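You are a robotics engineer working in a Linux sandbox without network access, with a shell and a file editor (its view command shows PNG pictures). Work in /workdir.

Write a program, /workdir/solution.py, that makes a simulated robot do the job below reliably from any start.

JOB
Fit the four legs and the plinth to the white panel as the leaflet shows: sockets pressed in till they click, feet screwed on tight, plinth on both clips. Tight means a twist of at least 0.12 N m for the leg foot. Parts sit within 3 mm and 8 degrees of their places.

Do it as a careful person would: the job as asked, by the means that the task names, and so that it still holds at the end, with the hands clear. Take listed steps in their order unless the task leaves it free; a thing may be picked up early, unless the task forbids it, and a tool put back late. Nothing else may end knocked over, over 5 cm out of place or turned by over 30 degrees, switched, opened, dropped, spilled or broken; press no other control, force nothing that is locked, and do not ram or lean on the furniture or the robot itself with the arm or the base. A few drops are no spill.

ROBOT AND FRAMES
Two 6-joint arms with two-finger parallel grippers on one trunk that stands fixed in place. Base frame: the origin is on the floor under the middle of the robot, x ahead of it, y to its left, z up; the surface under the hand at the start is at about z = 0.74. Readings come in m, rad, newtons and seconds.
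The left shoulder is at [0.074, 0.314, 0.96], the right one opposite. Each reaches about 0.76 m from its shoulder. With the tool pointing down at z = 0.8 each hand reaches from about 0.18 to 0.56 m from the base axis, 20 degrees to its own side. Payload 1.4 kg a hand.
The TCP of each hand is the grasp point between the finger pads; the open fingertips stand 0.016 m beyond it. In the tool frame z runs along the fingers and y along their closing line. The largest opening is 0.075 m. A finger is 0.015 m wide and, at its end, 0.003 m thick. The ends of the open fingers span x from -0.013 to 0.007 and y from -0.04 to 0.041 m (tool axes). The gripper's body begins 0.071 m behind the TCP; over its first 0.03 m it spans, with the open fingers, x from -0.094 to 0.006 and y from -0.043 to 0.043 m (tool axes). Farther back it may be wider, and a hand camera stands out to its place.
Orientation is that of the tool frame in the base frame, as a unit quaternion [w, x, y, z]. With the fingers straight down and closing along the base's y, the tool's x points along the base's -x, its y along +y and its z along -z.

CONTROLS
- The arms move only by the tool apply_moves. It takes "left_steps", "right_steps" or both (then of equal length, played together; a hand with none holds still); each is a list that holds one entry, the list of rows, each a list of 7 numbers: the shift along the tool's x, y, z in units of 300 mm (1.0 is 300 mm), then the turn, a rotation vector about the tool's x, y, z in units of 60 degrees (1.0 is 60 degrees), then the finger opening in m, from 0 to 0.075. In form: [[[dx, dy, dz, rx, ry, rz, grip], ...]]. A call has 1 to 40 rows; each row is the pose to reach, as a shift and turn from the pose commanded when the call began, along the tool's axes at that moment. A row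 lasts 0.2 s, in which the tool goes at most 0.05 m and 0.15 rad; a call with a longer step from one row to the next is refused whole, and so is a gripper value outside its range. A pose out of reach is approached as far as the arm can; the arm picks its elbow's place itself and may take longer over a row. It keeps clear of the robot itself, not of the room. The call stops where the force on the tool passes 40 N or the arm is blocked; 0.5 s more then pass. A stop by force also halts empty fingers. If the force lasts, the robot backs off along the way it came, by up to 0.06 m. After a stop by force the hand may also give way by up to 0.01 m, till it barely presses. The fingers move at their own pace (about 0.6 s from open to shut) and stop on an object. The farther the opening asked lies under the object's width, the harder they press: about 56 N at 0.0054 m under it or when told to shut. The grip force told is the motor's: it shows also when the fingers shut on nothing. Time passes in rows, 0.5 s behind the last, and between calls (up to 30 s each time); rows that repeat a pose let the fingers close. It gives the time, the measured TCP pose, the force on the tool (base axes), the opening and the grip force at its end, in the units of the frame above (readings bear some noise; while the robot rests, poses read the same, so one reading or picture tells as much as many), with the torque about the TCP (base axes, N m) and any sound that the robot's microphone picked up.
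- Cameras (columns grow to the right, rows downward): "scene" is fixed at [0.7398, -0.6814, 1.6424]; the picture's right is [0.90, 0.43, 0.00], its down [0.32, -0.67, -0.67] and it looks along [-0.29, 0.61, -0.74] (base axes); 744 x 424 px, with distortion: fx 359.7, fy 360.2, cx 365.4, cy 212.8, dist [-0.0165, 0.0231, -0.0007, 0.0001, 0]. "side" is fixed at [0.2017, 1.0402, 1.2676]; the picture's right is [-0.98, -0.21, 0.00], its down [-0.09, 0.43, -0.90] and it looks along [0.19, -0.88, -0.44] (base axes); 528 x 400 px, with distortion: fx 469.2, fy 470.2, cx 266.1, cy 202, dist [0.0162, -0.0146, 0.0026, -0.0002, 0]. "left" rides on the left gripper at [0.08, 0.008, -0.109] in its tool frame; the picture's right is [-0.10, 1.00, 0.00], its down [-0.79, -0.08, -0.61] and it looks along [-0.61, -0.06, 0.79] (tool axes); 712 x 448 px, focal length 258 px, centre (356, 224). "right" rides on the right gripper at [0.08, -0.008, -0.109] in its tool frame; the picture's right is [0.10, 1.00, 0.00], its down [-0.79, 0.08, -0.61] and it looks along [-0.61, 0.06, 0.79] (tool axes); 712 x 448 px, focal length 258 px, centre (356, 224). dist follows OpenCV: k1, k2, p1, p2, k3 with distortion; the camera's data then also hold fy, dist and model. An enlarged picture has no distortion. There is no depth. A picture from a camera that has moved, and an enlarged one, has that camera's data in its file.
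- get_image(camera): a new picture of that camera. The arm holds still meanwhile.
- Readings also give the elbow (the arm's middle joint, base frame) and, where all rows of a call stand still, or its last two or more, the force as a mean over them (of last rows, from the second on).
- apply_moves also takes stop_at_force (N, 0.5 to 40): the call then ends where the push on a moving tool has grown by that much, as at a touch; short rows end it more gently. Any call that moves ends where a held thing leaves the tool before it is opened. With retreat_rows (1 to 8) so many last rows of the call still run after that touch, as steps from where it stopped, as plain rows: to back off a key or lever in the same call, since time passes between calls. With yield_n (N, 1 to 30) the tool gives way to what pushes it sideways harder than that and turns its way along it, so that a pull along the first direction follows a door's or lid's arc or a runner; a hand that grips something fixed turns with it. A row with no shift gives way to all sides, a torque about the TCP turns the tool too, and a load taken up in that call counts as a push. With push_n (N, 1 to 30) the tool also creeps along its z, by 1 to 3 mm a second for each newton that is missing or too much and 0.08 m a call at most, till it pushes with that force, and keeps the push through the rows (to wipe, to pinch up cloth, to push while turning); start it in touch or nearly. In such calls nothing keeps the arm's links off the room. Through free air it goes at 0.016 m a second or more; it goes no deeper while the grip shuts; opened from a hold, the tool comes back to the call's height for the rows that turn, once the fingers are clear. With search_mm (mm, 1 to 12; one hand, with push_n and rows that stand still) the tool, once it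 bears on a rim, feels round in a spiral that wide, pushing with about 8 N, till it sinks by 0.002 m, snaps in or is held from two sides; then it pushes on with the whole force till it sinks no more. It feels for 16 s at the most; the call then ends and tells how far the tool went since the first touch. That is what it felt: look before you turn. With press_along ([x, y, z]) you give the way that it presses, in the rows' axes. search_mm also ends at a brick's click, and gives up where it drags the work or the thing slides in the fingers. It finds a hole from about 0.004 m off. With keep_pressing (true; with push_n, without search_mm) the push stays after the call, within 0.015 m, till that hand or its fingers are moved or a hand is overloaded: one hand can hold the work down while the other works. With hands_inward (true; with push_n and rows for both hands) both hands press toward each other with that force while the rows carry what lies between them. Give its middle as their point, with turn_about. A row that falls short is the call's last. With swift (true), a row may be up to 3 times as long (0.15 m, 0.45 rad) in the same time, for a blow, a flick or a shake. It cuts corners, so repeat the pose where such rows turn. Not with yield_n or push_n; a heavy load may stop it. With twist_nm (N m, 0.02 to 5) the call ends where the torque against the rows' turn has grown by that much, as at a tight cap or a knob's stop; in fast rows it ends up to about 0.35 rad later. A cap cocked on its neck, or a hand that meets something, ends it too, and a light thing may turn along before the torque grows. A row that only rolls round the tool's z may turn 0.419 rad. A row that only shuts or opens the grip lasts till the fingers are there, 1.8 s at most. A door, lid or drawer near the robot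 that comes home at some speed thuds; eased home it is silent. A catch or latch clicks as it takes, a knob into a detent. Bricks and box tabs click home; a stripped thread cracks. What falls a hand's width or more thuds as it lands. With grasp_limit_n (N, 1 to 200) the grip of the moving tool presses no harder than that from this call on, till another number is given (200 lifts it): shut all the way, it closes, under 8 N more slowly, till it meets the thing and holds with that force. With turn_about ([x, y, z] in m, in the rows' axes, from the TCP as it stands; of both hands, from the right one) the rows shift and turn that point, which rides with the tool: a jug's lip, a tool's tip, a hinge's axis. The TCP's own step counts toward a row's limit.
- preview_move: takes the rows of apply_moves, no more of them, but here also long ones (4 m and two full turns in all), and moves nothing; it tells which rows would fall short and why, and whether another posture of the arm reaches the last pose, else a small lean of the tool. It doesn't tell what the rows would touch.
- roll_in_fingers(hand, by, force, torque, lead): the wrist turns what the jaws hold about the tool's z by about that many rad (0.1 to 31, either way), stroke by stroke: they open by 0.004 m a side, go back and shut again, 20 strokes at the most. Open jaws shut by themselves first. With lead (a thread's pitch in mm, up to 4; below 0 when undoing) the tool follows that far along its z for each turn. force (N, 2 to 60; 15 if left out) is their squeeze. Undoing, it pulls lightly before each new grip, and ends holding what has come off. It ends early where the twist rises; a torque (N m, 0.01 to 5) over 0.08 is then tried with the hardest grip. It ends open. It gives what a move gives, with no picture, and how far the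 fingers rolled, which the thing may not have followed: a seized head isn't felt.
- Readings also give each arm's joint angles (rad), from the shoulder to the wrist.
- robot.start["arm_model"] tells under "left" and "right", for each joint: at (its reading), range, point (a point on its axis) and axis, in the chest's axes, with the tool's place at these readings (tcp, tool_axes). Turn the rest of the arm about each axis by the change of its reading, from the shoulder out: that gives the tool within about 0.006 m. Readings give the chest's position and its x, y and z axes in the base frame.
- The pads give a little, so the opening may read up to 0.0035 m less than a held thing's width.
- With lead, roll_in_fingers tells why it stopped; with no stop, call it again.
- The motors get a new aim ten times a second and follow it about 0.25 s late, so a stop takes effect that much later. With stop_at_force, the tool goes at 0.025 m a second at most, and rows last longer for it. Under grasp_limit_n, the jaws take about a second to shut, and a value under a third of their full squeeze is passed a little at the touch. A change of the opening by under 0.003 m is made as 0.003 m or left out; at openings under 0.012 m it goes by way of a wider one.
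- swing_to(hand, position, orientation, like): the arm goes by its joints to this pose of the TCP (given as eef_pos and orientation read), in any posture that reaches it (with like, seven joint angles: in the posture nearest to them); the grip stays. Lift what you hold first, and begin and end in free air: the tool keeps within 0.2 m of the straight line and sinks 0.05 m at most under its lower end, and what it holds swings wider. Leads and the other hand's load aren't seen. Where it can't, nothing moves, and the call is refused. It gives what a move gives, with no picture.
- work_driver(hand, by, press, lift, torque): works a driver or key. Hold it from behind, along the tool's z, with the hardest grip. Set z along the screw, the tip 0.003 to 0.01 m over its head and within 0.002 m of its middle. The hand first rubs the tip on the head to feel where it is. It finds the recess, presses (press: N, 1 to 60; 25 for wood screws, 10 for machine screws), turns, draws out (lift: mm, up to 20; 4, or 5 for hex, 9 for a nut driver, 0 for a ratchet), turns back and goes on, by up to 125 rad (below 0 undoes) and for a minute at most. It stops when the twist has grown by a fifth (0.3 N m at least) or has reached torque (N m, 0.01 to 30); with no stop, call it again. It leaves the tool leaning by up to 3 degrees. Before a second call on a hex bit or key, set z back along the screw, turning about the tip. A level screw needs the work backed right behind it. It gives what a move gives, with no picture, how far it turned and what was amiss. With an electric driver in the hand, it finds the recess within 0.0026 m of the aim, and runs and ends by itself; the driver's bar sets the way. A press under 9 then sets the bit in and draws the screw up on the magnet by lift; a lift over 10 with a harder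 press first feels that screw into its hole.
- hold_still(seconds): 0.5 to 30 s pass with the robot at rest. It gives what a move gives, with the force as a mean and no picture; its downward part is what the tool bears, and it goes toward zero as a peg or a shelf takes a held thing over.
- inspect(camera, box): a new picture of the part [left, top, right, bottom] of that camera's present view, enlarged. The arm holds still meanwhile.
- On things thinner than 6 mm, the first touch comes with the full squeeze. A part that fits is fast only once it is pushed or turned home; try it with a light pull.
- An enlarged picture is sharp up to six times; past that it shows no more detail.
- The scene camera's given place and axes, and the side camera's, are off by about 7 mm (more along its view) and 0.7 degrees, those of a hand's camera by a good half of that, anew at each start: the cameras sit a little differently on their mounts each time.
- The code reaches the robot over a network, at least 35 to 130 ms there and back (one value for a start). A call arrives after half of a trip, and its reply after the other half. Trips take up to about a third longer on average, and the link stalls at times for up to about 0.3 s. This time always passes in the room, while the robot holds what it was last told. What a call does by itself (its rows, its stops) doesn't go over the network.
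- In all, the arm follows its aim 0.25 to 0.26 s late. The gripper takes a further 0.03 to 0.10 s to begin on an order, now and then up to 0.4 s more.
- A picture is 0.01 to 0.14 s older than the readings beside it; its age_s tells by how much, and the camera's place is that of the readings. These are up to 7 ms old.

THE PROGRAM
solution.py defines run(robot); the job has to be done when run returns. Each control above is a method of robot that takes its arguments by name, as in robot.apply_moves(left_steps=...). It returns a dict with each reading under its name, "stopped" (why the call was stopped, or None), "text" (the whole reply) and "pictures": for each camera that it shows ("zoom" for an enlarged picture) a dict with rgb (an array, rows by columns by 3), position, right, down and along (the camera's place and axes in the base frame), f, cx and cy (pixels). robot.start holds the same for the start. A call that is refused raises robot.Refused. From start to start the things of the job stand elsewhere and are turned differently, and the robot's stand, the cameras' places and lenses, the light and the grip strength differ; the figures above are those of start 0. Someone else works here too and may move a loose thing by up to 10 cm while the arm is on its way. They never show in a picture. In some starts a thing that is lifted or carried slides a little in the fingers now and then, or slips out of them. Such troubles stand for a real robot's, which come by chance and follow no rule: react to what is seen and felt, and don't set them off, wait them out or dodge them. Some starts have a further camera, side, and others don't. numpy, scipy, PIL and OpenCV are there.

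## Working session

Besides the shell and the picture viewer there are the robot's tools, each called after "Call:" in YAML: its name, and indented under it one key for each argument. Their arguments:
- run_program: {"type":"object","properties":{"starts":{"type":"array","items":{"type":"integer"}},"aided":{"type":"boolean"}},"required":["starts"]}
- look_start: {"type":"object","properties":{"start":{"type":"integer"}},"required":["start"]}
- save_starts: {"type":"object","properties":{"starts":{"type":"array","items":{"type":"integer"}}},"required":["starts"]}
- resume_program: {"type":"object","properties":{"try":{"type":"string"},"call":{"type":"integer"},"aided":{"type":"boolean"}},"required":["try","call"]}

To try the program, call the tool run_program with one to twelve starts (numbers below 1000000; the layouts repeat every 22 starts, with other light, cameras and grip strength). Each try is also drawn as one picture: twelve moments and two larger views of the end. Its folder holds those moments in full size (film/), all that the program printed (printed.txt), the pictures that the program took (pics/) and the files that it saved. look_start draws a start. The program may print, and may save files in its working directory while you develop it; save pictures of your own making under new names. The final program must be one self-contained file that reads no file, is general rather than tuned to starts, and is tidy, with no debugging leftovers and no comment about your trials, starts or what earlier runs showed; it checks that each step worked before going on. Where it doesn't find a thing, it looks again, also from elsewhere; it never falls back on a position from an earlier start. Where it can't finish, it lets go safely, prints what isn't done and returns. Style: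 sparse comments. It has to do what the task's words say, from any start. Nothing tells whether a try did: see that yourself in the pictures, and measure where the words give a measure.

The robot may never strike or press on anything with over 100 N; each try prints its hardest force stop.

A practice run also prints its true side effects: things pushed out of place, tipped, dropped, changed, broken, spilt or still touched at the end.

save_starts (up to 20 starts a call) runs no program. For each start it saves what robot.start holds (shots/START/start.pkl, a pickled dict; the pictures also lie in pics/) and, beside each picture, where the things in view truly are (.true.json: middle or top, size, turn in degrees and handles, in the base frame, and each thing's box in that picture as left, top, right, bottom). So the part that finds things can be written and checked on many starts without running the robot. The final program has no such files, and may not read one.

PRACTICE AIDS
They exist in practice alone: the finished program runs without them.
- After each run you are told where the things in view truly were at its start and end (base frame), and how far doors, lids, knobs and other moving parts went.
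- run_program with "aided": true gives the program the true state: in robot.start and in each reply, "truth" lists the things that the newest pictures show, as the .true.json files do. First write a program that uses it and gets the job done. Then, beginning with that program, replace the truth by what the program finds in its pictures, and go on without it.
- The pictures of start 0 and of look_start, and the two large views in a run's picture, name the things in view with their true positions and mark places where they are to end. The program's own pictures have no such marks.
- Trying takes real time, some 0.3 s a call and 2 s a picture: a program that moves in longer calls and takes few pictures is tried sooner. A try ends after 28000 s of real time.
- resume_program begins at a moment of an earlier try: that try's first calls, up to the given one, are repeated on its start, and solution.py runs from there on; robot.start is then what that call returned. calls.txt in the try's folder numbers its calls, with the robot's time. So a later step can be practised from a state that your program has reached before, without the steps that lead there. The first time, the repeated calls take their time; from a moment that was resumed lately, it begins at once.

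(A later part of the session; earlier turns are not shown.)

```bash
cd /workdir; cat dev/p8_job.py
```

```text
# ---------------------------------------------------------------- the table

PANEL_VIEWS = [(0, 18, 0.46), (45, 18, 0.4), (35, 40, 0.4), (0, 45, 0.47), (-35, 40, 0.4), (-50, 18, 0.4),
               (-80, 18, 0.36), (0, 10, 0.34), (80, 18, 0.36)]
TABLE_VIEWS = [(0.56, 0.1, 0), (0.34, 0.2, -20), (0.58, 0.28, 25), (0.3, 0.36, 0), (0.58, 0.42, -25),
               (0.3, 0.54, 20), (0.5, 0.56, 25), (0.42, 0.64, -20)]
COUNTS = {"socket": 4, "tube": 4, "clip": 2, "foot": 4, "plinth": 1}
SOCKET_LOW = -9.5
TUBE_LOW = SOCKET_LOW + SOCKET_FLOOR
# For each part: what it goes onto, its height over the panel when home, how far it slides there (mm).
SEATS = {"socket": ("panel", SOCKET_LOW, -SOCKET_LOW),
         "tube": ("socket", TUBE_LOW, SOCKET_TOP - SOCKET_FLOOR),
         "clip": ("tube", SOCKET_LOW + SOCKET_TOP, TUBE_TOP + SOCKET_FLOOR - SOCKET_TOP),
         "foot": ("tube", TUBE_LOW + TUBE_TOP - STEM, STEM)}
THREAD, PLINTH_BACK = 0.012, 0.1006
LYING = {"socket": 103, "tube": 90, "foot": 61}


class Bench:
    """What is known of the table, and the ways to move over it."""

    def __init__(self, robot):
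        self.arms = [Arm(robot, "left"), Arm(robot, "right")]
        self.panel, self.table, self.things = None, None, []
        self.legs = {hole: {} for hole in HOLES}
        self.surveys, self.tried, self.failed = 0, [], []

    def other(self, arm):
        return self.arms[arm is self.arms[0]]

    def home(self, kind, hole=None, over=0.0):
        place = PLINTH_BACK * X if kind == "plinth" else np.r_[hole, SEATS[kind][1]] * MM
        return self.panel.T @ pose(place + over * Z)

    def bodies(self, *but):
        return [body for body in self.things if body not in but]

    def near(self, body):
        return [other for other in self.bodies(body) if other.kind not in ("rest", "leaflet", "unseen")
                and norm(other.middle - body.middle) < other.radius + body.radius + 0.17]

    def fitted(self):
        return [body for body in self.things if body.fitted]

    def wanted(self, kind):
        return COUNTS[kind] - sum(body.kind == kind for body in self.fitted())

    def loose(self, kind):
        parts = [body for body in self.things if body.kind == kind and not body.fitted]
        return sorted(parts, key=lambda part: -part.found)[:self.wanted(kind)]

    def around(self, arm, *but):
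        other = self.other(arm)
        return self.bodies(arm.held, *but) + FIXTURES + as_obstacle(other, other.q, other.width)

    def travel(self, arm, q, grip=None):
        arm.take_aim()
        arm.follow(route(arm, q, self.around(arm)), 0.7 if arm.held else 1.0, grip)

    def park(self, arm):
        q = np.array([arm.sign * 0.75, -0.45, 0.25, -0.45, 0, 0])
        if abs(arm.q - q).max() > 0.1:
            self.travel(arm, q)

    # Looking.

    def view(self, arm, target, aside, tilt, distance, *bodies):
        """A picture of the target, enlarged round the bodies if some are given; None if the arm can't get there."""
        q = lookout(arm, target, aside, tilt, distance, self.around(arm))
        if q is None:
            return None
        self.travel(arm, q, WIDEST)
        return self.close_up(arm, *bodies) if bodies else arm.look()

    def close_up(self, arm, *bodies):
        points = np.vstack([apply(body.T, body.points) for body in bodies])
        return arm.look(np.vstack([points + 0.012 * way for way in (X, -X, Y, -Y)]))

    def calibrate(self, arm):
        """Learns the arm's reading errors from views of the bare panel; gives those views."""
        views, movable, arm.sightings = [], self.panel is None, []
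        for aside, tilt, distance in PANEL_VIEWS * 2:
            target = np.array([0.44, 0, PANEL_TOP]) if self.panel is None else self.panel.T[:3, 3]
            view = self.view(arm, target, aside, tilt, distance)
            if view is None:
                continue
            known = len(arm.sightings)
            if not (known and sight_panel(arm, view, self.panel.T, known < 4)
                    or sight_panel(arm, view, spot_panel(view), True)):
                continue
            if self.panel is None:
                found = view.T @ arm.sightings[0][1]
                self.panel = Body("panel", pose([*found[:2, 3], PANEL_TOP], turn(Z * turn_of(found)[2])))
            arm.calibrate(self.panel, movable)
            views.append(view)
            if len(views) == len(PANEL_VIEWS):
                break
        if len(views) < 5:
            raise Trouble("the panel is not to be seen")
        for view in views:
            T = arm.truly(view.q)
            view.T, view.hidden = T @ arm.true_mount(), arm.own_bodies(T)
        return views

    def look_round(self):
        """Views of the whole table from both hands, from other angles each time."""
        views, swing = [], (1, -1, 0.3)[self.surveys % 3]
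        for arm in self.arms:
            self.park(self.other(arm))
            if self.table is None:
                views += self.calibrate(arm)
            else:
                views += [self.view(arm, self.panel.T[:3, 3], aside, 18, 0.42) for aside in (-35, 35)]
            views += [self.view(arm, np.array([x, arm.sign * y, TABLE]), arm.sign * aside * swing, 10, 0.42)
                      for x, y, aside in TABLE_VIEWS]
        self.park(self.arms[1])
        self.surveys += 1
        if self.table is None:
            self.table = self.panel.T.copy()
        return [view for view in views if view]

    def shift_panel(self, T):
        """Takes note that the panel, with all that is fitted to it, lies at T."""
        change = pose([*T[:2, 3], PANEL_TOP], turn(Z * turn_of(T)[2])) @ inv(self.panel.T)
        for body in self.fitted() + [self.panel]:
            body.T = change @ body.T

    def find_panel(self, views):
        """Finds the panel again in views of it."""
        fits = [(0.38, None)]
        for view in [None] + views[:3]:
            seen = Body("panel", self.panel.T if view is None else spot_panel(view))
            for reaches in ((25, 18, 12, 8), (8, 5, 3, 2, 1.5)):
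                legs = [Body(part.kind, seen.T @ inv(self.panel.T) @ part.T) for part in self.fitted()]
                found, count, _ = refine(seen, views, [20, 20, 1, 0.3, 0.3, 5], legs + self.loose("plinth"), reaches, 1.0, 7 * MM)
            log("panel", "%.2f" % found, count, (gap(self.panel.T, seen.T) * 1e3).round(1))
            fits.append((found * (count > 60), seen.T))
            if fits[-1][0] > 0.6:
                break
        T = max(fits, key=lambda fit: fit[0])[1]
        if T is None:
            raise Trouble("the panel is not to be seen")
        self.shift_panel(T)

    def on_table(self, body):
        x, y, z = apply(inv(self.table), body.middle)
        return -0.22 < x < 0.4 and abs(y) < 0.635

    def take_stock(self):
        """Finds all that stands on the table."""
        self.things = self.bodies(UNSEEN) + [UNSEEN]
        views = []
        for _ in range(2):
            views += self.look_round()
            survey = Survey(views)
            if self.surveys > 1:
                self.find_panel([views[i] for i in survey.best_for(self.panel)])
                self.check_legs(survey)
            fixed, ground = self.fitted(), [self.panel]
            ground += [body for body in self.things if "block" in body.kind] or survey.blocks()
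            plinth = survey.plinth(ground[:1] + fixed) if self.wanted("plinth") else None
            boards = [plinth] if plinth else []
            boards += [body for body in self.things if body.kind == "rest"] or [Body("rest", body.T) for body in boards]
            parts = [part for part in survey.parts(ground, fixed + boards[:bool(plinth)]) if self.on_table(part)]
            self.things = ground + fixed + boards + parts + survey.leaflet(self.panel) + [UNSEEN]
            log("stock", [(p.kind, round(float(p.found), 2), p.middle.round(3).tolist(), round(lean(p.T) / DEG)) for p in parts], plinth and plinth.middle)
            if all(len(self.loose(kind)) == self.wanted(kind) for kind in COUNTS):
                break
        self.things.remove(UNSEEN)

    def seated(self, survey, kind, hole):
        """A part of this kind that the survey shows in its seat; None if there is none."""
        others = [body for body in self.fitted() if body is not self.legs[hole].get(kind)] + [self.panel]
        for over, heading in itertools.product((0, THREAD) if kind == "foot" else (0,), range(0, 360, 360 - 340 * (kind == "clip"))):
            home = self.home(kind, hole, over)
            part = Body(kind, home @ pose(R=turn(Z * heading * DEG)))
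            found = survey.fitted(part, others, [3, 3, 3, 3, 3, 10], (5, 3, 1.5))
            log("seated", kind, hole, heading, "%.2f" % found) if found > 0.3 or kind != "clip" else 0
            if found > 0.55 and norm(gap(home, part.T)[:3]) < 0.005 and lean(part.T) < 7 * DEG:
                return part
        return None

    def check_legs(self, survey):
        """Strikes off the fitted parts that are gone, and takes over those that have dropped into their seats."""
        for (hole, leg), (kind, (under, _, _)) in itertools.product(self.legs.items(), SEATS.items()):
            possible = (under == "panel" or under in leg) and (kind != "clip" or hole in FAR)
            if kind not in leg:
                if part := possible and self.seated(survey, kind, hole):
                    leg[kind], part.fitted = part, True
                    self.things.append(part)
            elif not possible or kind != "clip" and np.subtract(*survey.overlap(leg[kind], [self.panel])) < 0:
                log("gone", kind, hole)
                self.things.remove(leg.pop(kind))

    def relook(self, arm, part):
        """Fits the part to a close view of it from where the hand is."""
        seen, view = Body(part.kind, part.T), self.close_up(arm, part)
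        other = self.other(arm)
        view.hidden += as_obstacle(other, other.q, other.width)
        spreads = [4, 4, 1.5, 0.5, 0.5, 2] if part.fitted else [4, 4, 2, 4, 4, 5]
        found, count, _ = refine(seen, [view], hinged(seen, pose(seen.middle), spreads), self.near(part),
                                 (7, 5, 3, 1.5, 1), vague=part.kind == "plinth")
        log("relook", part.kind, "%.2f" % found, count, (gap(part.T, seen.T) * 1e3).round(1))
        show(view, [seen], self.near(part), "relook")
        if found < 0.4 or count < 25:
            raise Lost(f"the {part.kind} is not where it was")
        part.T = seen.T

    def sight_leg(self, arm, part):
        """Finds how the leg that the part belongs to leans in its socket, if the hand's camera shows it."""
        leg = next(leg for leg in self.legs.values() if part in leg.values())
        tube, parts = leg["tube"], [leg[kind] for kind in ("tube", "foot") if kind in leg]
        seen = Body("leg", tube.T, [solid.lifted(one.T[2, 3] - tube.T[2, 3]) for one in parts for solid in one.solids])
        view = self.close_up(arm, seen)
        others = [body for body in self.near(tube) if body not in parts]
        found, count, _ = refine(seen, [view], hinged(seen, seen.T, [2.5, 2.5, 1.5, 2.5, 2.5, 0.1]), others,
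                                 (12, 8, 5, 3, 1.5, 1), vague=True)
        log("sight leg %.2f" % found, count, (gap(tube.T, seen.T) * 1e3).round(1))
        show(view, [Body("leg", seen.T, seen.solids)], others, "leg")
        if found > 0.45 and count > 25:
            for one in parts[::-1]:
                one.T = seen.T @ pose((one.T[2, 3] - tube.T[2, 3]) * Z, inv(tube.T)[:3, :3] @ one.T[:3, :3])

    def measure(self, arm, part, stands, spreads):
        """Fits the part to views from the hand, each of which is first set right by the panel and its sockets."""
        other, views = self.other(arm), []
        holes = [hole for hole in HOLES if self.legs[hole].get("socket", part) is not part]
        sockets = [self.legs[hole]["socket"] for hole in holes]
        frame = Body("panel", self.panel.T, SHAPES["panel"][:2] + [
            Round(SOCKET_LOW + low, SOCKET_LOW + high, radius, BLACK, at=hole) for hole in holes
            for low, high, radius in ((PEG, SOCKET_FLOOR, 27.9), (SOCKET_FLOOR, SOCKET_TOP, 21.45))])
        others = [body for body in self.near(self.panel) if body not in sockets + [part]]
        nearby = [socket for socket in sockets if part.distance(socket.middle) < 0.06]
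        for heading, tilt, distance in stands:
            aside = (turn_of(self.panel.T)[2] - bearing(arm, part.middle)) / DEG - arm.sign * heading
            whole = self.view(arm, part.middle, aside, tilt, distance)
            if whole is None:
                continue
            close, frame.T = self.close_up(arm, part, *nearby), self.panel.T
            for view in (whole, close):
                view.hidden += as_obstacle(other, other.q, other.width)
            found, count, _ = refine(frame, [whole, close], [3, 3, 2, 0.4, 0.4, 0.5], others + [part], (6, 4, 2.5, 1.5, 1))
            log("  anchor %.2f" % found, count, (gap(self.panel.T, frame.T) * 1e3).round(1))
            if found > 0.4 and count > 40:
                close.T = self.panel.T @ inv(frame.T) @ close.T
                views.append(close)
        seen = Body(part.kind, part.T)
        others += sockets + [self.panel]
        reaches = (14, 10, 7, 5, 3, 1.5, 1)[3 * (part.kind != "plinth"):]
        found, count, _ = refine(seen, views, hinged(seen, seen.T, spreads), others, reaches, 0.2, vague=part.kind == "plinth")
        log("measure", part.kind, "%.2f" % found, count, (gap(part.T, seen.T) * 1e3).round(1))
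        for view in views: show(view, [seen, frame.__class__("panel", self.panel.T, frame.solids)], [body for body in others if body not in sockets + [self.panel]], "measure")
        if found < 0.4 or count < 25:
            raise Trouble(f"the {part.kind} is not to be seen")
        part.T = seen.T

    # Planning.

    def doubts(self, arm, tools):
        """What to take off the ratings of tool poses like those that have failed."""
        return 0.8 * sum((norm(tools[..., :3, 3] - T[:3, 3]) < 0.03) & ((tools[..., :3, :3] * T[:3, :3]).sum((-2, -1)) > 2.9)
                         for culprit, T in self.failed if culprit is arm)

    def options(self, kind, T, rises, *but, reserve=0.0):
        """Ratings by arm, grasp and heading for a part at T."""
        tools, widths = grasps(kind)
        return np.array([ratings(arm, T @ tools, widths, self.bodies(*but) + FIXTURES, rises, reserve)
                         - self.doubts(arm, T @ tools) for arm in self.arms])

    def grounded(self, part):
        """The part's pose, raised if it was measured to reach into the table or the panel."""
        floor = PANEL_TOP if self.panel.distance(np.r_[part.middle[:2], PANEL_TOP - 0.009]) < 0 else TABLE
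        return nudged(part.T, np.clip(floor - apply(part.T, part.points)[:, 2].min(), 0, 0.006) * Z)

    def spots(self, part):
        """A few free places to set the part down: between the arms, and near to each."""
        local = square_grid(np.arange(-0.155, 0.16, 0.02), np.arange(-0.54, 0.55, 0.02)).reshape(-1, 3)
        need = 0.035 if lean(part.T) < 0.8 else part.radius + 0.01
        out = (abs(local[:, :2]) - [0.135, 0.15]).max(1)
        holes = norm(local[:, None, :2] - np.array(HOLES) * MM).min(1)
        points = apply(self.panel.T, local - np.outer(out > 0, Z) * (PANEL_TOP - TABLE))
        room = np.min([body.distance(points + 0.01 * Z) for body in self.bodies(part, self.panel)], 0)
        free = (abs(out) > need - 0.008) & (holes > 0.035) & (room > need + 0.012)
        free &= apply(inv(self.table), points)[:, 0] - need > -0.195
        points, cramped = points[free], np.maximum(0.1 - room[free], 0)
        reach = np.array([norm((points - arm.base)[:, :2]) for arm in self.arms])
        chosen = []
        for cost, most in ((reach.max(0), 5), (abs(reach[0] - 0.37), 2), (abs(reach[1] - 0.37), 2)):
            cost = cost + 1.5 * cramped + 0.1 * norm(points - part.middle)
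            for _ in range(most):
                apart = np.all([norm(points - spot) > 0.05 for spot in chosen + [Z * 9]], 0)
                if apart.any():
                    chosen.append(points[apart][cost[apart].argmin()])
        return chosen

    def stopovers(self, part):
        """Poses in which the part can be left to be gripped anew."""
        poses = [resting(part.kind, 0, heading * DEG) for heading in range(0, 360, 30 if part.kind == "clip" else 360)]
        if lean(part.T) > 0.8 and part.kind != "clip":
            poses += [resting(part.kind, LYING[part.kind] * DEG, heading * DEG) for heading in range(0, 360, 45)]
        return [nudged(T, spot) for spot in self.spots(part) for T in poses]

    def plan(self, kind, end):
        """The part to take, the arm, the grasp and its width, and where to set the part down first (None if nowhere)."""
        parts = self.loose(kind)
        if not parts:
            raise Lost(f"no {kind} is to be seen")
        for leeway in (0, 0.005):
            starts = [self.options(kind, nudged(self.grounded(part), leeway * Z), (0.035,), part) for part in parts]
            if np.isfinite(np.max(starts)):
                break
        best = (-np.inf,)

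        def consider(part, start, target, value, stop):
            nonlocal best
            both = np.minimum(start.max(2), target) + 0.1 * (start.max(2) + target)
            side, k = np.unravel_index(both.argmax(), both.shape)
            if value(both.max()) > best[0]:
                best = value(both.max()), part, self.arms[side], k, start[side, k].argmax(), stop

        for part, start in zip(parts, starts):
            consider(part, start, end, lambda first: first, None)
        if best[0] < 2.3:
            part, start = max(zip(parts, starts), key=lambda pair: pair[1].max() - lean(pair[0].T))
            stops = self.stopovers(part)
            mids = np.array([self.options(kind, T, (0.035,), part).max(2) for T in stops])
            last = np.minimum(mids, end).max((1, 2))
            onward = np.maximum(last, [np.minimum(np.minimum(mids, mid).max((1, 2)), last).max() - 1 for mid in mids])
            for T, mid, rest in zip(stops, mids, onward):
                consider(part, start, mid, lambda first: min(first, 1.2 * rest) + 0.1 * first - 1.5, T)
        if not np.isfinite(best[0]):
            raise Trouble(f"no {kind} can be brought to its place")
        _, part, arm, k, heading, stop = best
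        log("plan", kind, "value %.2f" % best[0], arm.side, part.middle, "lean %.0f" % (lean(part.T) / DEG), "tilt %.0f" % (np.arccos(-grasps(kind)[0][k, 0, 2, 2]) / DEG), None if stop is None else stop[:3, 3])
        return part, arm, grasps(kind)[0][k, heading], grasps(kind)[1][k], stop

    def turned(self, arm, poses, rises, span=0):
        """That one of the poses of the held part which suits the arm best, turned about its axis if it is round."""
        headings = range(0, 360, 360 if arm.held.kind in ("clip", "plinth") else 10)
        poses = np.array([[T @ pose(R=turn(Z * heading * DEG)) for heading in headings] for T in poses])
        rating = ratings(arm, poses @ inv(arm.hold), arm.span, self.bodies(arm.held) + FIXTURES, rises)
        rating = ndimage.minimum_filter1d(rating, 2 * span + 1, mode="wrap")
        if rating.size > 1 and not np.isfinite(rating.max()):
            raise Trouble(f"the {arm.held.kind} can't be brought there as it is held")
        return poses[np.unravel_index(rating.argmax(), rating.shape)]

    # Taking and setting down.

    def opening(self, arm, part, T, width, approach):
        """The widest opening for the way to this grasp that leaves the fingers enough room."""
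        q = arm.joints(np.array([backed(T, *way) for way in ((0, 0), *approach)]))
        openings = np.minimum(width + AJAR + np.array([0.014, 0.007, 0]), WIDEST)
        room = np.array([clearance(*arm_cloud(arm, q, opening), self.around(arm, part), 0.011).min() for opening in openings])
        return openings[(room > room[-1] - 0.5 * MM).argmax()]

    def take(self, arm, part, tool, width, approach=APPROACH, limit=FULL_GRIP):
        """Takes hold of the part with the tool at this pose in the part's frame."""
        T = part.T @ tool
        self.tried = [(arm, T)]
        self.travel(arm, arm.joints(backed(T, *approach[1])), self.opening(arm, part, T, width, approach))
        (self.sight_leg if part.fitted and part.kind in ("tube", "foot") else self.relook)(arm, part)
        T, arm.span, arm.way_out = part.T @ tool, width, approach
        arm.glide(backed(T, *approach[0]), 0.5)
        arm.correct(backed(T, *approach[0]), [0.007, 0.003, 0.007])
        arm.glide(T, 0.25)
        if norm(gap(T, arm.T)[:3]) > 0.013:
            raise Trouble(f"the fingers don't get round the {part.kind}")
        arm.correct(T, [0.004, 0.003, 0.006], 2)
        log("grasp miss", (gap(T, arm.T) * 1e3).round(1), "open %.3f" % arm.width)
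        arm.work_fingers(0.0, limit)
        log("  width", arm.width, width)
        if not -0.005 < arm.width - width < 0.003:
            raise Lost(f"the fingers missed the {part.kind}")
        arm.held, arm.hold = part, inv(tool)

    def check_hold(self, arm, *ahead):
        """Measures how the part lies in the fingers; gives the picture, which also shows the bodies ahead."""
        part, hand = arm.held, arm.T
        if arm.width < arm.span - 0.012:
            arm.held = None
            raise Slipped(f"the {part.kind} slipped out of the fingers")
        part.T = held = hand @ arm.hold
        down = hand[2, 1] * hand[:3, 1] - Z
        slides = [nudged(held, drop * down) for drop in np.arange(0, GRIPS[part.kind][3] + 1, 8) * MM]
        view = self.close_up(arm, part, Body(part.kind, slides[-1]), *ahead)

        def fit(T, *stages):
            part.T = T
            for spreads, reaches in stages:
                found, count, _ = refine(part, [view], hinged(part, hand, spreads), self.near(part), reaches,
                                         step=1.5 * MM, vague=True)
            odds = 1 + min(norm(gap(held, part.T) * np.repeat([25, 3], 3)), 0.5)
            return found * count / odds, found, part.T

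        rough, fine = ([6, 2, 6, 2, 10, 3], (8, 5, 3)), ([3, 1, 3, 1.5, 4, 2], (2, 1, 0.6, 0.5))
        fits, rng = [(20, 0, held), fit(held, ([2, 1, 2, 0.7, 0.7, 2], (4, 2, 1, 0.6, 0.5)))], np.random.default_rng(0)
        if fits[1][1] < 0.85:
            fits += [fit(T, rough, fine) for T in slides]
            for x, z, tilt in rng.normal(size=(14, 3)) * [3 * MM, 3 * MM, 7 * DEG]:
                best = max(fits, key=lambda one: one[0])[2]
                fits.append(fit(hand @ pose([x, 0, z], turn(Y * tilt)) @ inv(hand) @ best, rough, fine))
        _, found, part.T = max(fits, key=lambda one: one[0])
        log("hold", "%.2f/%d %.2f/%d" % (fits[1][1], fits[1][0], found, max(f[0] for f in fits)), (gap(held, part.T) * 1e3).round(1))
        arm.hold = inv(hand) @ part.T
        show(view, [part], self.near(part), "hold", (hand, held))
        return view

    def let_go(self, arm):
        """Opens the fingers and draws the hand back the way it came."""
        if arm.held and not arm.held.fitted:
            arm.held.T = arm.T @ arm.hold
        arm.held, arm.load = None, 0.0
        arm.work_fingers(min(max(arm.span, arm.width - 0.01) + AJAR, WIDEST))
        T, stations, arm.way_out = arm.T, arm.way_out, ()
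        for station, speed in zip(stations, (0.3, 0.5)):
            if slack(arm.joints(backed(T, *station))) > -0.05:
                arm.glide(backed(T, *station), speed)

    def set_down(self, arm, *poses):
        part, T = arm.held, self.turned(arm, poses, (0.035,))
        self.travel(arm, arm.joints(nudged(T, 0.035 * Z) @ inv(arm.hold)))
        self.check_hold(arm)
        arm.glide(nudged(T, 0.006 * Z) @ inv(arm.hold), 0.3)
        arm.lower(T[2, 3] - 0.003)
        log("set down", (arm.tip - T[:3, 3]) * 1e3)
        self.let_go(arm)

    def fetch(self, kind, end):
        """Gets a part of this kind into a hand that can bring it to its place, by way of stopovers if need be."""
        for _ in range(5):
            part, arm, tool, width, stop = self.plan(kind, end)
            self.park(self.other(arm))
            self.take(arm, part, tool, width)
            arm.glide(nudged(arm.T, 0.035 * Z), 0.2)
            self.check_hold(arm)
            if stop is None:
                return arm
            self.set_down(arm, stop)
            self.relook(arm, part)
        raise Trouble(f"the {kind} can't be gripped as it has to be")
```

```bash
cd /workdir; cat dev/p1_math.py dev/p2_shapes.py; cat dev/h.py
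```

```text
"""Fits four legs and a plinth to the panel: sockets, tubes, clips, feet, plinth."""
import collections
import contextlib
import copy
import functools
import itertools

import cv2
import numpy as np
from scipy import ndimage
from scipy.linalg import block_diag
from scipy.optimize import least_squares
from scipy.spatial import ConvexHull
from scipy.spatial.transform import Rotation

MM = 0.001
DEG = np.pi / 180
TABLE = 0.74
X, Y, Z = np.eye(3)


class Trouble(Exception):
    """A step did not work; it may be tried again."""


class Refusal(Trouble):
    """The robot did not accept a call."""


class Lost(Trouble):
    """A part is not where it was thought to be."""


class Slipped(Lost):
    """The held part has left the fingers."""


# ---------------------------------------------------------------- poses

def norm(v):
    return np.linalg.norm(v, axis=-1)


def unit(v):
    return v / np.maximum(norm(v), 1e-12)[..., None]


def turn(w):
    return cv2.Rodrigues(np.asarray(w, float))[0]


def turn_of(R):
    return Rotation.from_matrix(R[..., :3, :3]).as_rotvec()


def pose(p=(0, 0, 0), R=None):
    T = np.eye(4)
    T[:3, 3] = p
    if R is not None:
        T[:3, :3] = R
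    return T


def inv(T):
    return pose(-T[:3, :3].T @ T[:3, 3], T[:3, :3].T)


def apply(T, points):
    return np.asarray(points, float) @ T[:3, :3].T + T[:3, 3]


def nudged(T, shift=(0, 0, 0), w=(0, 0, 0)):
    """T shifted and turned about its own origin, along the world's axes."""
    return pose(T[:3, 3] + shift, turn(w) @ T[:3, :3])


def gap(A, B):
    """The shift and turn that take A to B."""
    return np.r_[B[:3, 3] - A[:3, 3], turn_of(B[:3, :3] @ A[:3, :3].T)]


def between(A, B, t):
    d = gap(A, B) * t
    return nudged(A, d[:3], d[3:])


def onto(a, b):
    """The shortest turn that takes direction a to b."""
    c = np.cross(a, b)
    return (unit(c) if norm(c) > 1e-9 else X) * np.arctan2(norm(c), a @ b)


def lean(T):
    return np.arccos(np.clip(T[2, 2], -1, 1))


def wrap(angle):
    return (angle + np.pi) % (2 * np.pi) - np.pi


def ring(n):
    t = np.arange(n) * 2 * np.pi / n
    return np.c_[np.cos(t), np.sin(t), np.zeros(n)]


# ---------------------------------------------------------------- arm kinematics

DOWN = np.diag([-1.0, 1.0, -1.0])
LINKS = np.array([[0, 0, 0], [0.02, 0, 0], [0, 0, 0.264], [0.245, 0, 0.06], [0, 0, -0.074], [0, 0, 0]])
AXES = [2, 1, 1, 1, 0, 2]
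TCP = np.array([0.044, 0, 0.1663])
LOW = np.array([-2.0, -1.1, -1.17, -2.9, -1.4, -1.95])
HIGH = np.array([2.0, 1.9, 1.36, -0.15, 1.4, 1.95])
STIFFNESS = np.array([80.0, 80, 80, 10, 10, 10])
# The elbow's angle when it is straight, and how the joints turn as it folds.
STRAIGHT, FOLDING = -np.arctan2(LINKS[3, 0], LINKS[3, 2]), np.array([0, -0.49, 1, -0.51, 0, 0])


def pointing(heading, tilt=0.0):
    """Tool axes with the fingers down, then tilted up toward the heading."""
    return turn(Z * heading) @ turn(-Y * tilt) @ DOWN


def chain(base, q):
    """Tool poses, joint places and joint axes for joint angles q (..., 6)."""
    q = np.asarray(q, float)
    R = np.broadcast_to(np.eye(3), q.shape[:-1] + (3, 3)).copy()
    p = base
    places, axes = [], []
    for i, k in enumerate(AXES):
        p = p + R @ LINKS[i]
        places.append(p)
        axes.append(R[..., k].copy())
        c, s = np.cos(q[..., i, None]), np.sin(q[..., i, None])
        a, b = R[..., (k + 1) % 3].copy(), R[..., (k + 2) % 3].copy()
        R[..., (k + 1) % 3], R[..., (k + 2) % 3] = c * a + s * b, c * b - s * a
    T = np.zeros(q.shape[:-1] + (4, 4))
    T[..., :3, :3] = R @ DOWN
    T[..., :3, 3] = p + T[..., :3, :3] @ TCP
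    T[..., 3, 3] = 1
    return T, np.stack(places, -2), np.stack(axes, -2)


def joints_for(base, T):
    """Joint angles for tool poses T (..., 4, 4); NaN out of reach."""
    R = T[..., :3, :3]
    w = T[..., :3, 3] - R @ TCP - base
    yaw = np.arctan2(w[..., 1], w[..., 0])
    c, s = np.cos(yaw)[..., None], np.sin(yaw)[..., None]
    M = R @ DOWN
    m0, m1 = c * M[..., 0, :] + s * M[..., 1, :], c * M[..., 1, :] - s * M[..., 0, :]
    pitch = np.arctan2(m0[..., 2], M[..., 2, 2])
    r = np.hypot(w[..., 0], w[..., 1]) - LINKS[1, 0] - LINKS[4, 2] * np.sin(pitch)
    h = w[..., 2] - LINKS[4, 2] * np.cos(pitch)
    upper, fore = norm(LINKS[2:4])
    cos = (r * r + h * h - upper ** 2 - fore ** 2) / (2 * upper * fore)
    bend = np.arccos(np.where(abs(cos) <= 1, cos, np.nan))
    shoulder = np.arctan2(r, h) - np.arctan2(fore * np.sin(bend), upper + fore * cos)
    elbow = bend + STRAIGHT
    return np.stack([yaw, shoulder, elbow, pitch - shoulder - elbow,
                     np.arcsin(np.clip(-m1[..., 2], -1, 1)), np.arctan2(m1[..., 0], m1[..., 1])], -1)


def slack(q):
    """How far the joints stay from their ends; below zero where q can't be had."""
    return np.nan_to_num(np.minimum(q - LOW, HIGH - q), nan=-9.0).min(-1)


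def jacobian(T, places, axes):
    """How T shifts and turns (rows) with each joint (columns)."""
    return np.concatenate([np.cross(axes, T[..., None, :3, 3] - places), axes], -1).swapaxes(-1, -2)


def own_weight(T, places, axes):
    """Rough torque of the arm's own weight on each joint."""
    middles = [(places[..., i, :] + places[..., i + 1, :]) / 2 for i in (1, 2, 3, 4)]
    middles.append(places[..., 5, :] + 0.07 * T[..., :3, 2])
    torque = np.zeros(places.shape[:-1])
    for i, (weight, middle) in enumerate(zip((14.4, 9.6, 4.6, 3.9, 5.9), middles), 2):
        arm = middle[..., None, :] - places[..., :i, :]
        torque[..., :i] += weight * (arm[..., 0] * axes[..., :i, 1] - arm[..., 1] * axes[..., :i, 0])
    return torque


# ---------------------------------------------------------------- shapes

BLACK, GREY, IVORY = np.array([80.0, 79, 84]), np.array([118.0, 118, 124]), np.array([235.0, 226, 196])
WHITE, BLUE, GREEN = np.array([240.0, 238, 232]), np.array([65.0, 95, 170]), np.array([175.0, 195, 165])
WOOD, HOLE = np.array([165.0, 140, 102]), np.array([85.0, 65, 45])


class Round:
    """A cylinder or sleeve on the z axis; sizes in mm."""

    def __init__(self, low, high, outer, colour, inner=0.0, at=(0, 0), shade=0.55):
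        self.low, self.high, self.outer, self.inner = (v * MM for v in (low, high, outer, inner))
        self.colour, self.side, self.at = colour, colour * shade, np.r_[at, 0] * MM

    def lifted(self, by):
        solid = copy.copy(self)
        solid.low, solid.high = self.low + by, self.high + by
        return solid

    def hit(self, o, d):
        """Distance along each ray from o, the surface's normal, and how much light gets there."""
        o = o - self.at
        a, b = (d[:, :2] ** 2).sum(1) + 1e-12, d[:, :2] @ o[:2]

        def span(r):
            root = b * b - a * (o[:2] @ o[:2] - r * r)
            root = np.sqrt(np.where(root > 0, root, np.nan))
            return (-b - root) / a, (-b + root) / a

        t0, t1 = (self.low - o[2]) / (d[:, 2] + 1e-12), (self.high - o[2]) / (d[:, 2] + 1e-12)
        near, far = span(self.outer)
        cap = np.minimum(t0, t1)
        t, out = np.maximum(near, cap), np.minimum(far, np.maximum(t0, t1))
        wall, bore = near > cap, np.zeros(len(d), bool)
        if self.inner:
            near, far = span(self.inner)
            bore = (near < t) & (far > t)
            t = np.where(bore, far, t)
        t = np.where((t < out) & (t > 0), t, np.inf)
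        radial = unit((o + np.minimum(t, 9)[:, None] * d) * [1, 1, 0]) * np.where(bore, -1, 1)[:, None]
        return t, np.where((wall | bore)[:, None], radial, -np.sign(d[:, 2:]) * Z), np.where(bore, 0.7, 1.0)

    def edges(self, eye, step):
        points, tangents = [], []
        heights = (self.high, self.low) if self.high - self.low > MM else (self.high,)
        for r in filter(None, (self.outer, self.inner)):
            c = ring(int(np.clip(2 * np.pi * r / step, 14, 90)))
            points += [c * r + Z * z for z in heights]
            tangents += [np.cross(Z, c)] * len(heights)
        eye = (eye - self.at) * [1, 1, 0]
        if norm(eye) > self.outer and self.high - self.low > 2 * step:
            z = np.arange(self.low + step, self.high - step / 2, step)[:, None]
            for sign in (1, -1):
                points.append(turn(Z * sign * np.arccos(self.outer / norm(eye))) @ unit(eye) * self.outer + z * Z)
                tangents.append(Z + 0 * z)
        return np.vstack(points) + self.at, np.vstack(tangents)

    def distance(self, p):
        r = np.hypot(p[..., 0] - self.at[0], p[..., 1] - self.at[1]) - self.outer
        h = np.maximum(self.low - p[..., 2], p[..., 2] - self.high)
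        return np.hypot(np.maximum(r, 0), np.maximum(h, 0)) + np.minimum(np.maximum(r, h), 0)

    @functools.cache
    def skin(self, step):
        heights = np.linspace(self.low, self.high, int((self.high - self.low) / step) + 2)
        return np.vstack([ring(14) * self.outer + Z * z for z in heights]) + self.at


class Block:
    """The convex hull of some corners; sizes in mm."""

    def __init__(self, corners, colour, side=None):
        self.corners = np.array(corners, float) * MM
        self.colour, self.side = colour, colour * 0.6 if side is None else side
        self.planes = np.unique(ConvexHull(self.corners).equations.round(7) + 0.0, axis=0)
        on = abs(self.corners @ self.planes[:, :3].T + self.planes[:, 3]) < 1e-6
        self.lines = [(self.corners[i], self.corners[j]) for i, j in itertools.combinations(range(len(on)), 2)
                      if (on[i] & on[j]).sum() > 1]
        self.known = {}

    def hit(self, o, d):
        rate = d @ self.planes[:, :3].T + 1e-12
        t = -(self.planes[:, :3] @ o + self.planes[:, 3]) / rate
        entry = np.where(rate < 0, t, -np.inf)
        near, far = entry.max(1), np.where(rate > 0, t, np.inf).min(1)
        return np.where((near < far) & (near > 0), near, np.inf), self.planes[entry.argmax(1), :3], np.ones(len(d))

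    def edges(self, eye, step):
        if step not in self.known:
            points, tangents = [np.zeros((0, 3))], [np.zeros((0, 3))]
            for a, b in self.lines:
                n = min(int(norm(b - a) / step + 0.5), 50)
                points.append(a + (np.arange(n)[:, None] + 1) / (n + 1) * (b - a))
                tangents.append(np.tile(unit(b - a), (n, 1)))
            self.known[step] = np.vstack(points), np.vstack(tangents)
        return self.known[step]

    def distance(self, p):
        return (p @ self.planes[:, :3].T + self.planes[:, 3]).max(-1)

    def skin(self, step):
        return np.vstack([self.corners, self.edges(None, step)[0]])


def box(x, y, z, colour=BLACK, side=None):
    return Block(list(itertools.product(x, y, z)), colour, side)


class Body:
    """A rigid thing: its kind, its solids and its pose."""

    def __init__(self, kind, T, solids=None):
        self.kind, self.T, self.solids = kind, T, solids or SHAPES[kind]
        self.fitted, self.found = False, 1.0
        self.points = np.vstack([s.skin(10 * MM) for s in self.solids])
        self.centre = (self.points.min(0) + self.points.max(0)) / 2
        self.radius = norm(self.points - self.centre).max()

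    @property
    def middle(self):
        return apply(self.T, self.centre)

    def distance(self, points):
        local = apply(inv(self.T), points)
        return np.min([s.distance(local) for s in self.solids], 0)


HOLES = [(65, -100), (65, 100), (-95, -100), (-95, 100)]
FAR, NEAR = HOLES[:2], HOLES[2:]
PEG, SOCKET_FLOOR, SOCKET_TOP, TUBE_TOP, CLIP_TOP, STEM, FOOT_TOP = 11, 15, 41, 126, 16, 24, 44
SLOT_HEIGHT, PLINTH_TOP = 40, 145

SHAPES = {
    "panel": [box((-135, 135), (-150, 150), (-18, 0), WHITE, WOOD * 0.9),
              box((123, 133), (-148, 148), (0, 0.02), BLUE)] + [Round(0, 0.02, 7.7, HOLE, at=at) for at in HOLES],
    "socket": [Round(0, PEG, 7, BLACK), Round(PEG, SOCKET_FLOOR, 27.9, BLACK),
               Round(SOCKET_FLOOR, SOCKET_TOP, 21.45, BLACK, 18.4)],
    "tube": [Round(0, 84, 16.9, BLACK * 0.58, shade=0.95), Round(84, 124, 16.9, BLACK * 0.58, 11.65, shade=0.95),
             Round(124, TUBE_TOP, 15.9, BLACK, 11.65)],
    "clip": [Round(0, CLIP_TOP, 21, IVORY, 18.5), box((20, 31.5), (-4, 4), (0, CLIP_TOP), IVORY),
             Block([(x, s * y, z) for x in (31.5, 34.5) for s in (1, -1)
                    for y, z in ((5, 0), (10, 5), (10, 11), (5, 16))], IVORY)],
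    "foot": [Round(0.7, 28, 10.1, BLACK), Round(28, 31.3, 15, BLACK), Round(31.3, 42.3, 25.9, GREY * 0.58, shade=0.95),
             Round(42.3, FOOT_TOP, 24.5, GREY)],
    "plinth": [box((0, 16), (-150, 150), (0, PLINTH_TOP), GREEN)] + [
        box(x, (c + s * y0, c + s * y1), (SLOT_HEIGHT - h, SLOT_HEIGHT + h))
        for c in (100, -100) for s in (1, -1)
        for x, y0, y1, h in (((-7.8, -5.2), 5.6, 14.2, 17.7), ((-5.2, 0), 11.5, 14.2, 17.7),
                             ((-1.3, 0), 14.2, 25.8, 9.8))],
    "block": [box((-77, 77), (-77, 77), (0, 18), WOOD)],
    "high block": [box((-77, 77), (-77, 77), (0, 24), WOOD)],
    "rest": [box((-31, 47), (-62, 62), (-8, 28), WOOD)],
    "leaflet": [Block([(x, y, z) for y in (-215, 215) for x, z in ((0, 0), (164, 265), (200, 0))], WHITE, WHITE * 0.7)],
    "link": [Round(-40, 40, 42, BLACK)],
}


def fingers(width, grow=0.0):
    """The two fingers in the tool frame, each in a lower and an upper piece."""
    sections = ((16, -6, 3), (-25, -32, 11), (-48, -55, 20), (-58, -93, 25), (-71, -93, 25))
    return [Block([(x, s * y, z + (grow if z > 0 else 0)) for z, back, thick in piece
                   for x in (7 + grow, back - grow) for y in (width / 2 / MM - grow, width / 2 / MM + thick + grow)],
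                  BLACK * 0.7) for s in (1, -1) for piece in (sections[:3], sections[2:])]


HOUSING = [box((-94, 7), (-46, 46), (-101, -68)), Round(-200, -101, 31, BLACK, at=(-44, 0))]
CAMERA_ARM = [box((72, 104), (-20, 20), (-135, -103)), box((-15, 72), (-12, 12), (-124, -113))]

import pickle,time,sys,traceback
np.set_printoptions(precision=4,suppress=True,linewidth=190)
LOG=open('log.txt','w')
def log(*a): print(*a,file=LOG,flush=True)
KNOWN=('stops so far','clock','left_','right_','chest','left joints','right joints')
class Logged:
    def __init__(s,r): s.r=r;s.start=r.start;s.Refused=r.Refused;s.n=0;s.truth=r.start.get('truth')
    def __getattr__(s,name):
        def f(**kw):
            s.n+=1
            try: rep=getattr(s.r,name)(**kw)
            except s.r.Refused as e: log('  #%d'%s.n,name,'REFUSED',e);raise
            if 'truth' in rep: s.truth=rep['truth']
            if 'clock' in rep:
                extra=[l for l in rep['text'].split('\n') if l and not l.startswith(KNOWN) and not l.startswith('truth')]
                opt={k:v for k,v in kw.items() if not k.endswith('_steps') and k not in('position','orientation')}
                if extra or opt: log('  #%d'%s.n,'t%.0f'%rep['clock'],name,opt or '',' | '.join(extra))
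            return rep
        return f
class _P(pickle.Pickler):
    def persistent_id(s,o):
        if isinstance(o,Logged): return ('robot',)
        if isinstance(o,type) and globals().get(o.__name__) is o and o.__name__ in ('Arm','Bench','Job','Body','Round','Block','View','Part','Grasp'): return ('class',o.__name__)
        if o is UNSEEN: return ('class','UNSEEN')
class _U(pickle.Unpickler):
    def persistent_load(s,i): return s.robot if i[0]=='robot' else globals()[i[1]]
def checkpoint(B,robot,tag='',extra=None):
    with open('state_%d.pkl'%robot.n,'wb') as f: _P(f).dump((B,extra))
    log('== checkpoint',robot.n,tag)
def restore(robot,run,n):
    with open('/workdir/runs/%s/state_%d.pkl'%(run,n),'rb') as f:
        u=_U(f);u.robot=robot;robot.n=n;return u.load()
def packed(v): return dict(rgb=v.rgb,f=v.f,cx=v.centre[0]+PIXEL_ORIGIN,cy=v.centre[1]+PIXEL_ORIGIN,T=v.T,hidden=[(b.T) for b in v.hidden],width=v.width)
_n=[0]
def show(view,bodies,others=(),tag='',extra=None):
    im=np.clip(255*(view.rgb[:,:,::-1]/255.)**(1/1.4),0,255).astype('uint8').copy()
    for b in bodies:
        for u in expected_edges(b,view,[o for o in list(bodies)+list(others) if o is not b],2*MM,False,b.kind=='clip')[1]: cv2.circle(im,tuple(np.round(u*16).astype(int)),10,(0,255,0),-1,cv2.LINE_AA,4)
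    _n[0]+=1;cv2.imwrite('v%03d_%s.jpg'%(_n[0],tag),im)
    LOG.write('  [v%03d]\n'%_n[0]);v=copy.copy(view);v.rgb=cv2.imencode('.png',view.rgb)[1]
    with open('v%03d_%s.pkl'%(_n[0],tag),'wb') as f: _P(f).dump((v,[(b.kind,b.T,None if b.solids is SHAPES.get(b.kind) else b.solids) for b in bodies],[(b.kind,b.T,None if b.solids is SHAPES.get(b.kind) else b.solids) for b in others],extra))
def run2(robot): work(Job(robot))
def run(robot):
  try: run2(Logged(robot))
  except Exception: print(traceback.format_exc()[-300:]);log(traceback.format_exc())
def upgrade(B):
    for k,v in dict(table=B.panel.T.copy(),surveys=1,done=set(),tried=[],failed=[]).items(): B.__dict__.setdefault(k,v)
    for a in B.arms:
        for k,v in dict(hold=pose(),limit=200,span=0.,way_out=(),load=0.,borne=np.zeros(6),twist=0.).items(): a.__dict__.setdefault(k,v)
    for b in B.things:
        b.__dict__.setdefault('found',1.)
        if b.kind in SHAPES: b.solids=SHAPES[b.kind]
    return B
def truths(robot,at=None,tag='',names=None):
    if robot.truth is None: return
    robot.get_image(camera='scene')
    log('   T',tag,' | '.join('%s %s y%.0f t%.0f'%(t['name'],t['centre'],t['yaw'],t['tilt']) for t in robot.truth if (names and t['name'] in names) or at is not None and np.hypot(t['centre'][0]-at[0],t['centre'][1]-at[1])<0.03))
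def load_view(path):
    with open(path,'rb') as f: v,b,o,extra=_U(f).load()
    v.rgb=cv2.imdecode(v.rgb,1);return v,[Body(*x) for x in b],[Body(*x) for x in o],extra
def snapshot(job):
    r=job.arms[0].robot;_n[0]+=1;ims=[]
    for cam in ('scene','left','right'):
        ims.append(cv2.resize(np.asarray(r.get_image(camera=cam)['pictures'][cam]['rgb'])[:,:,::-1],(712,424)))
    cv2.imwrite('v%03d_fault.jpg'%_n[0],np.hstack(ims));checkpoint(job,r,'fault')
```

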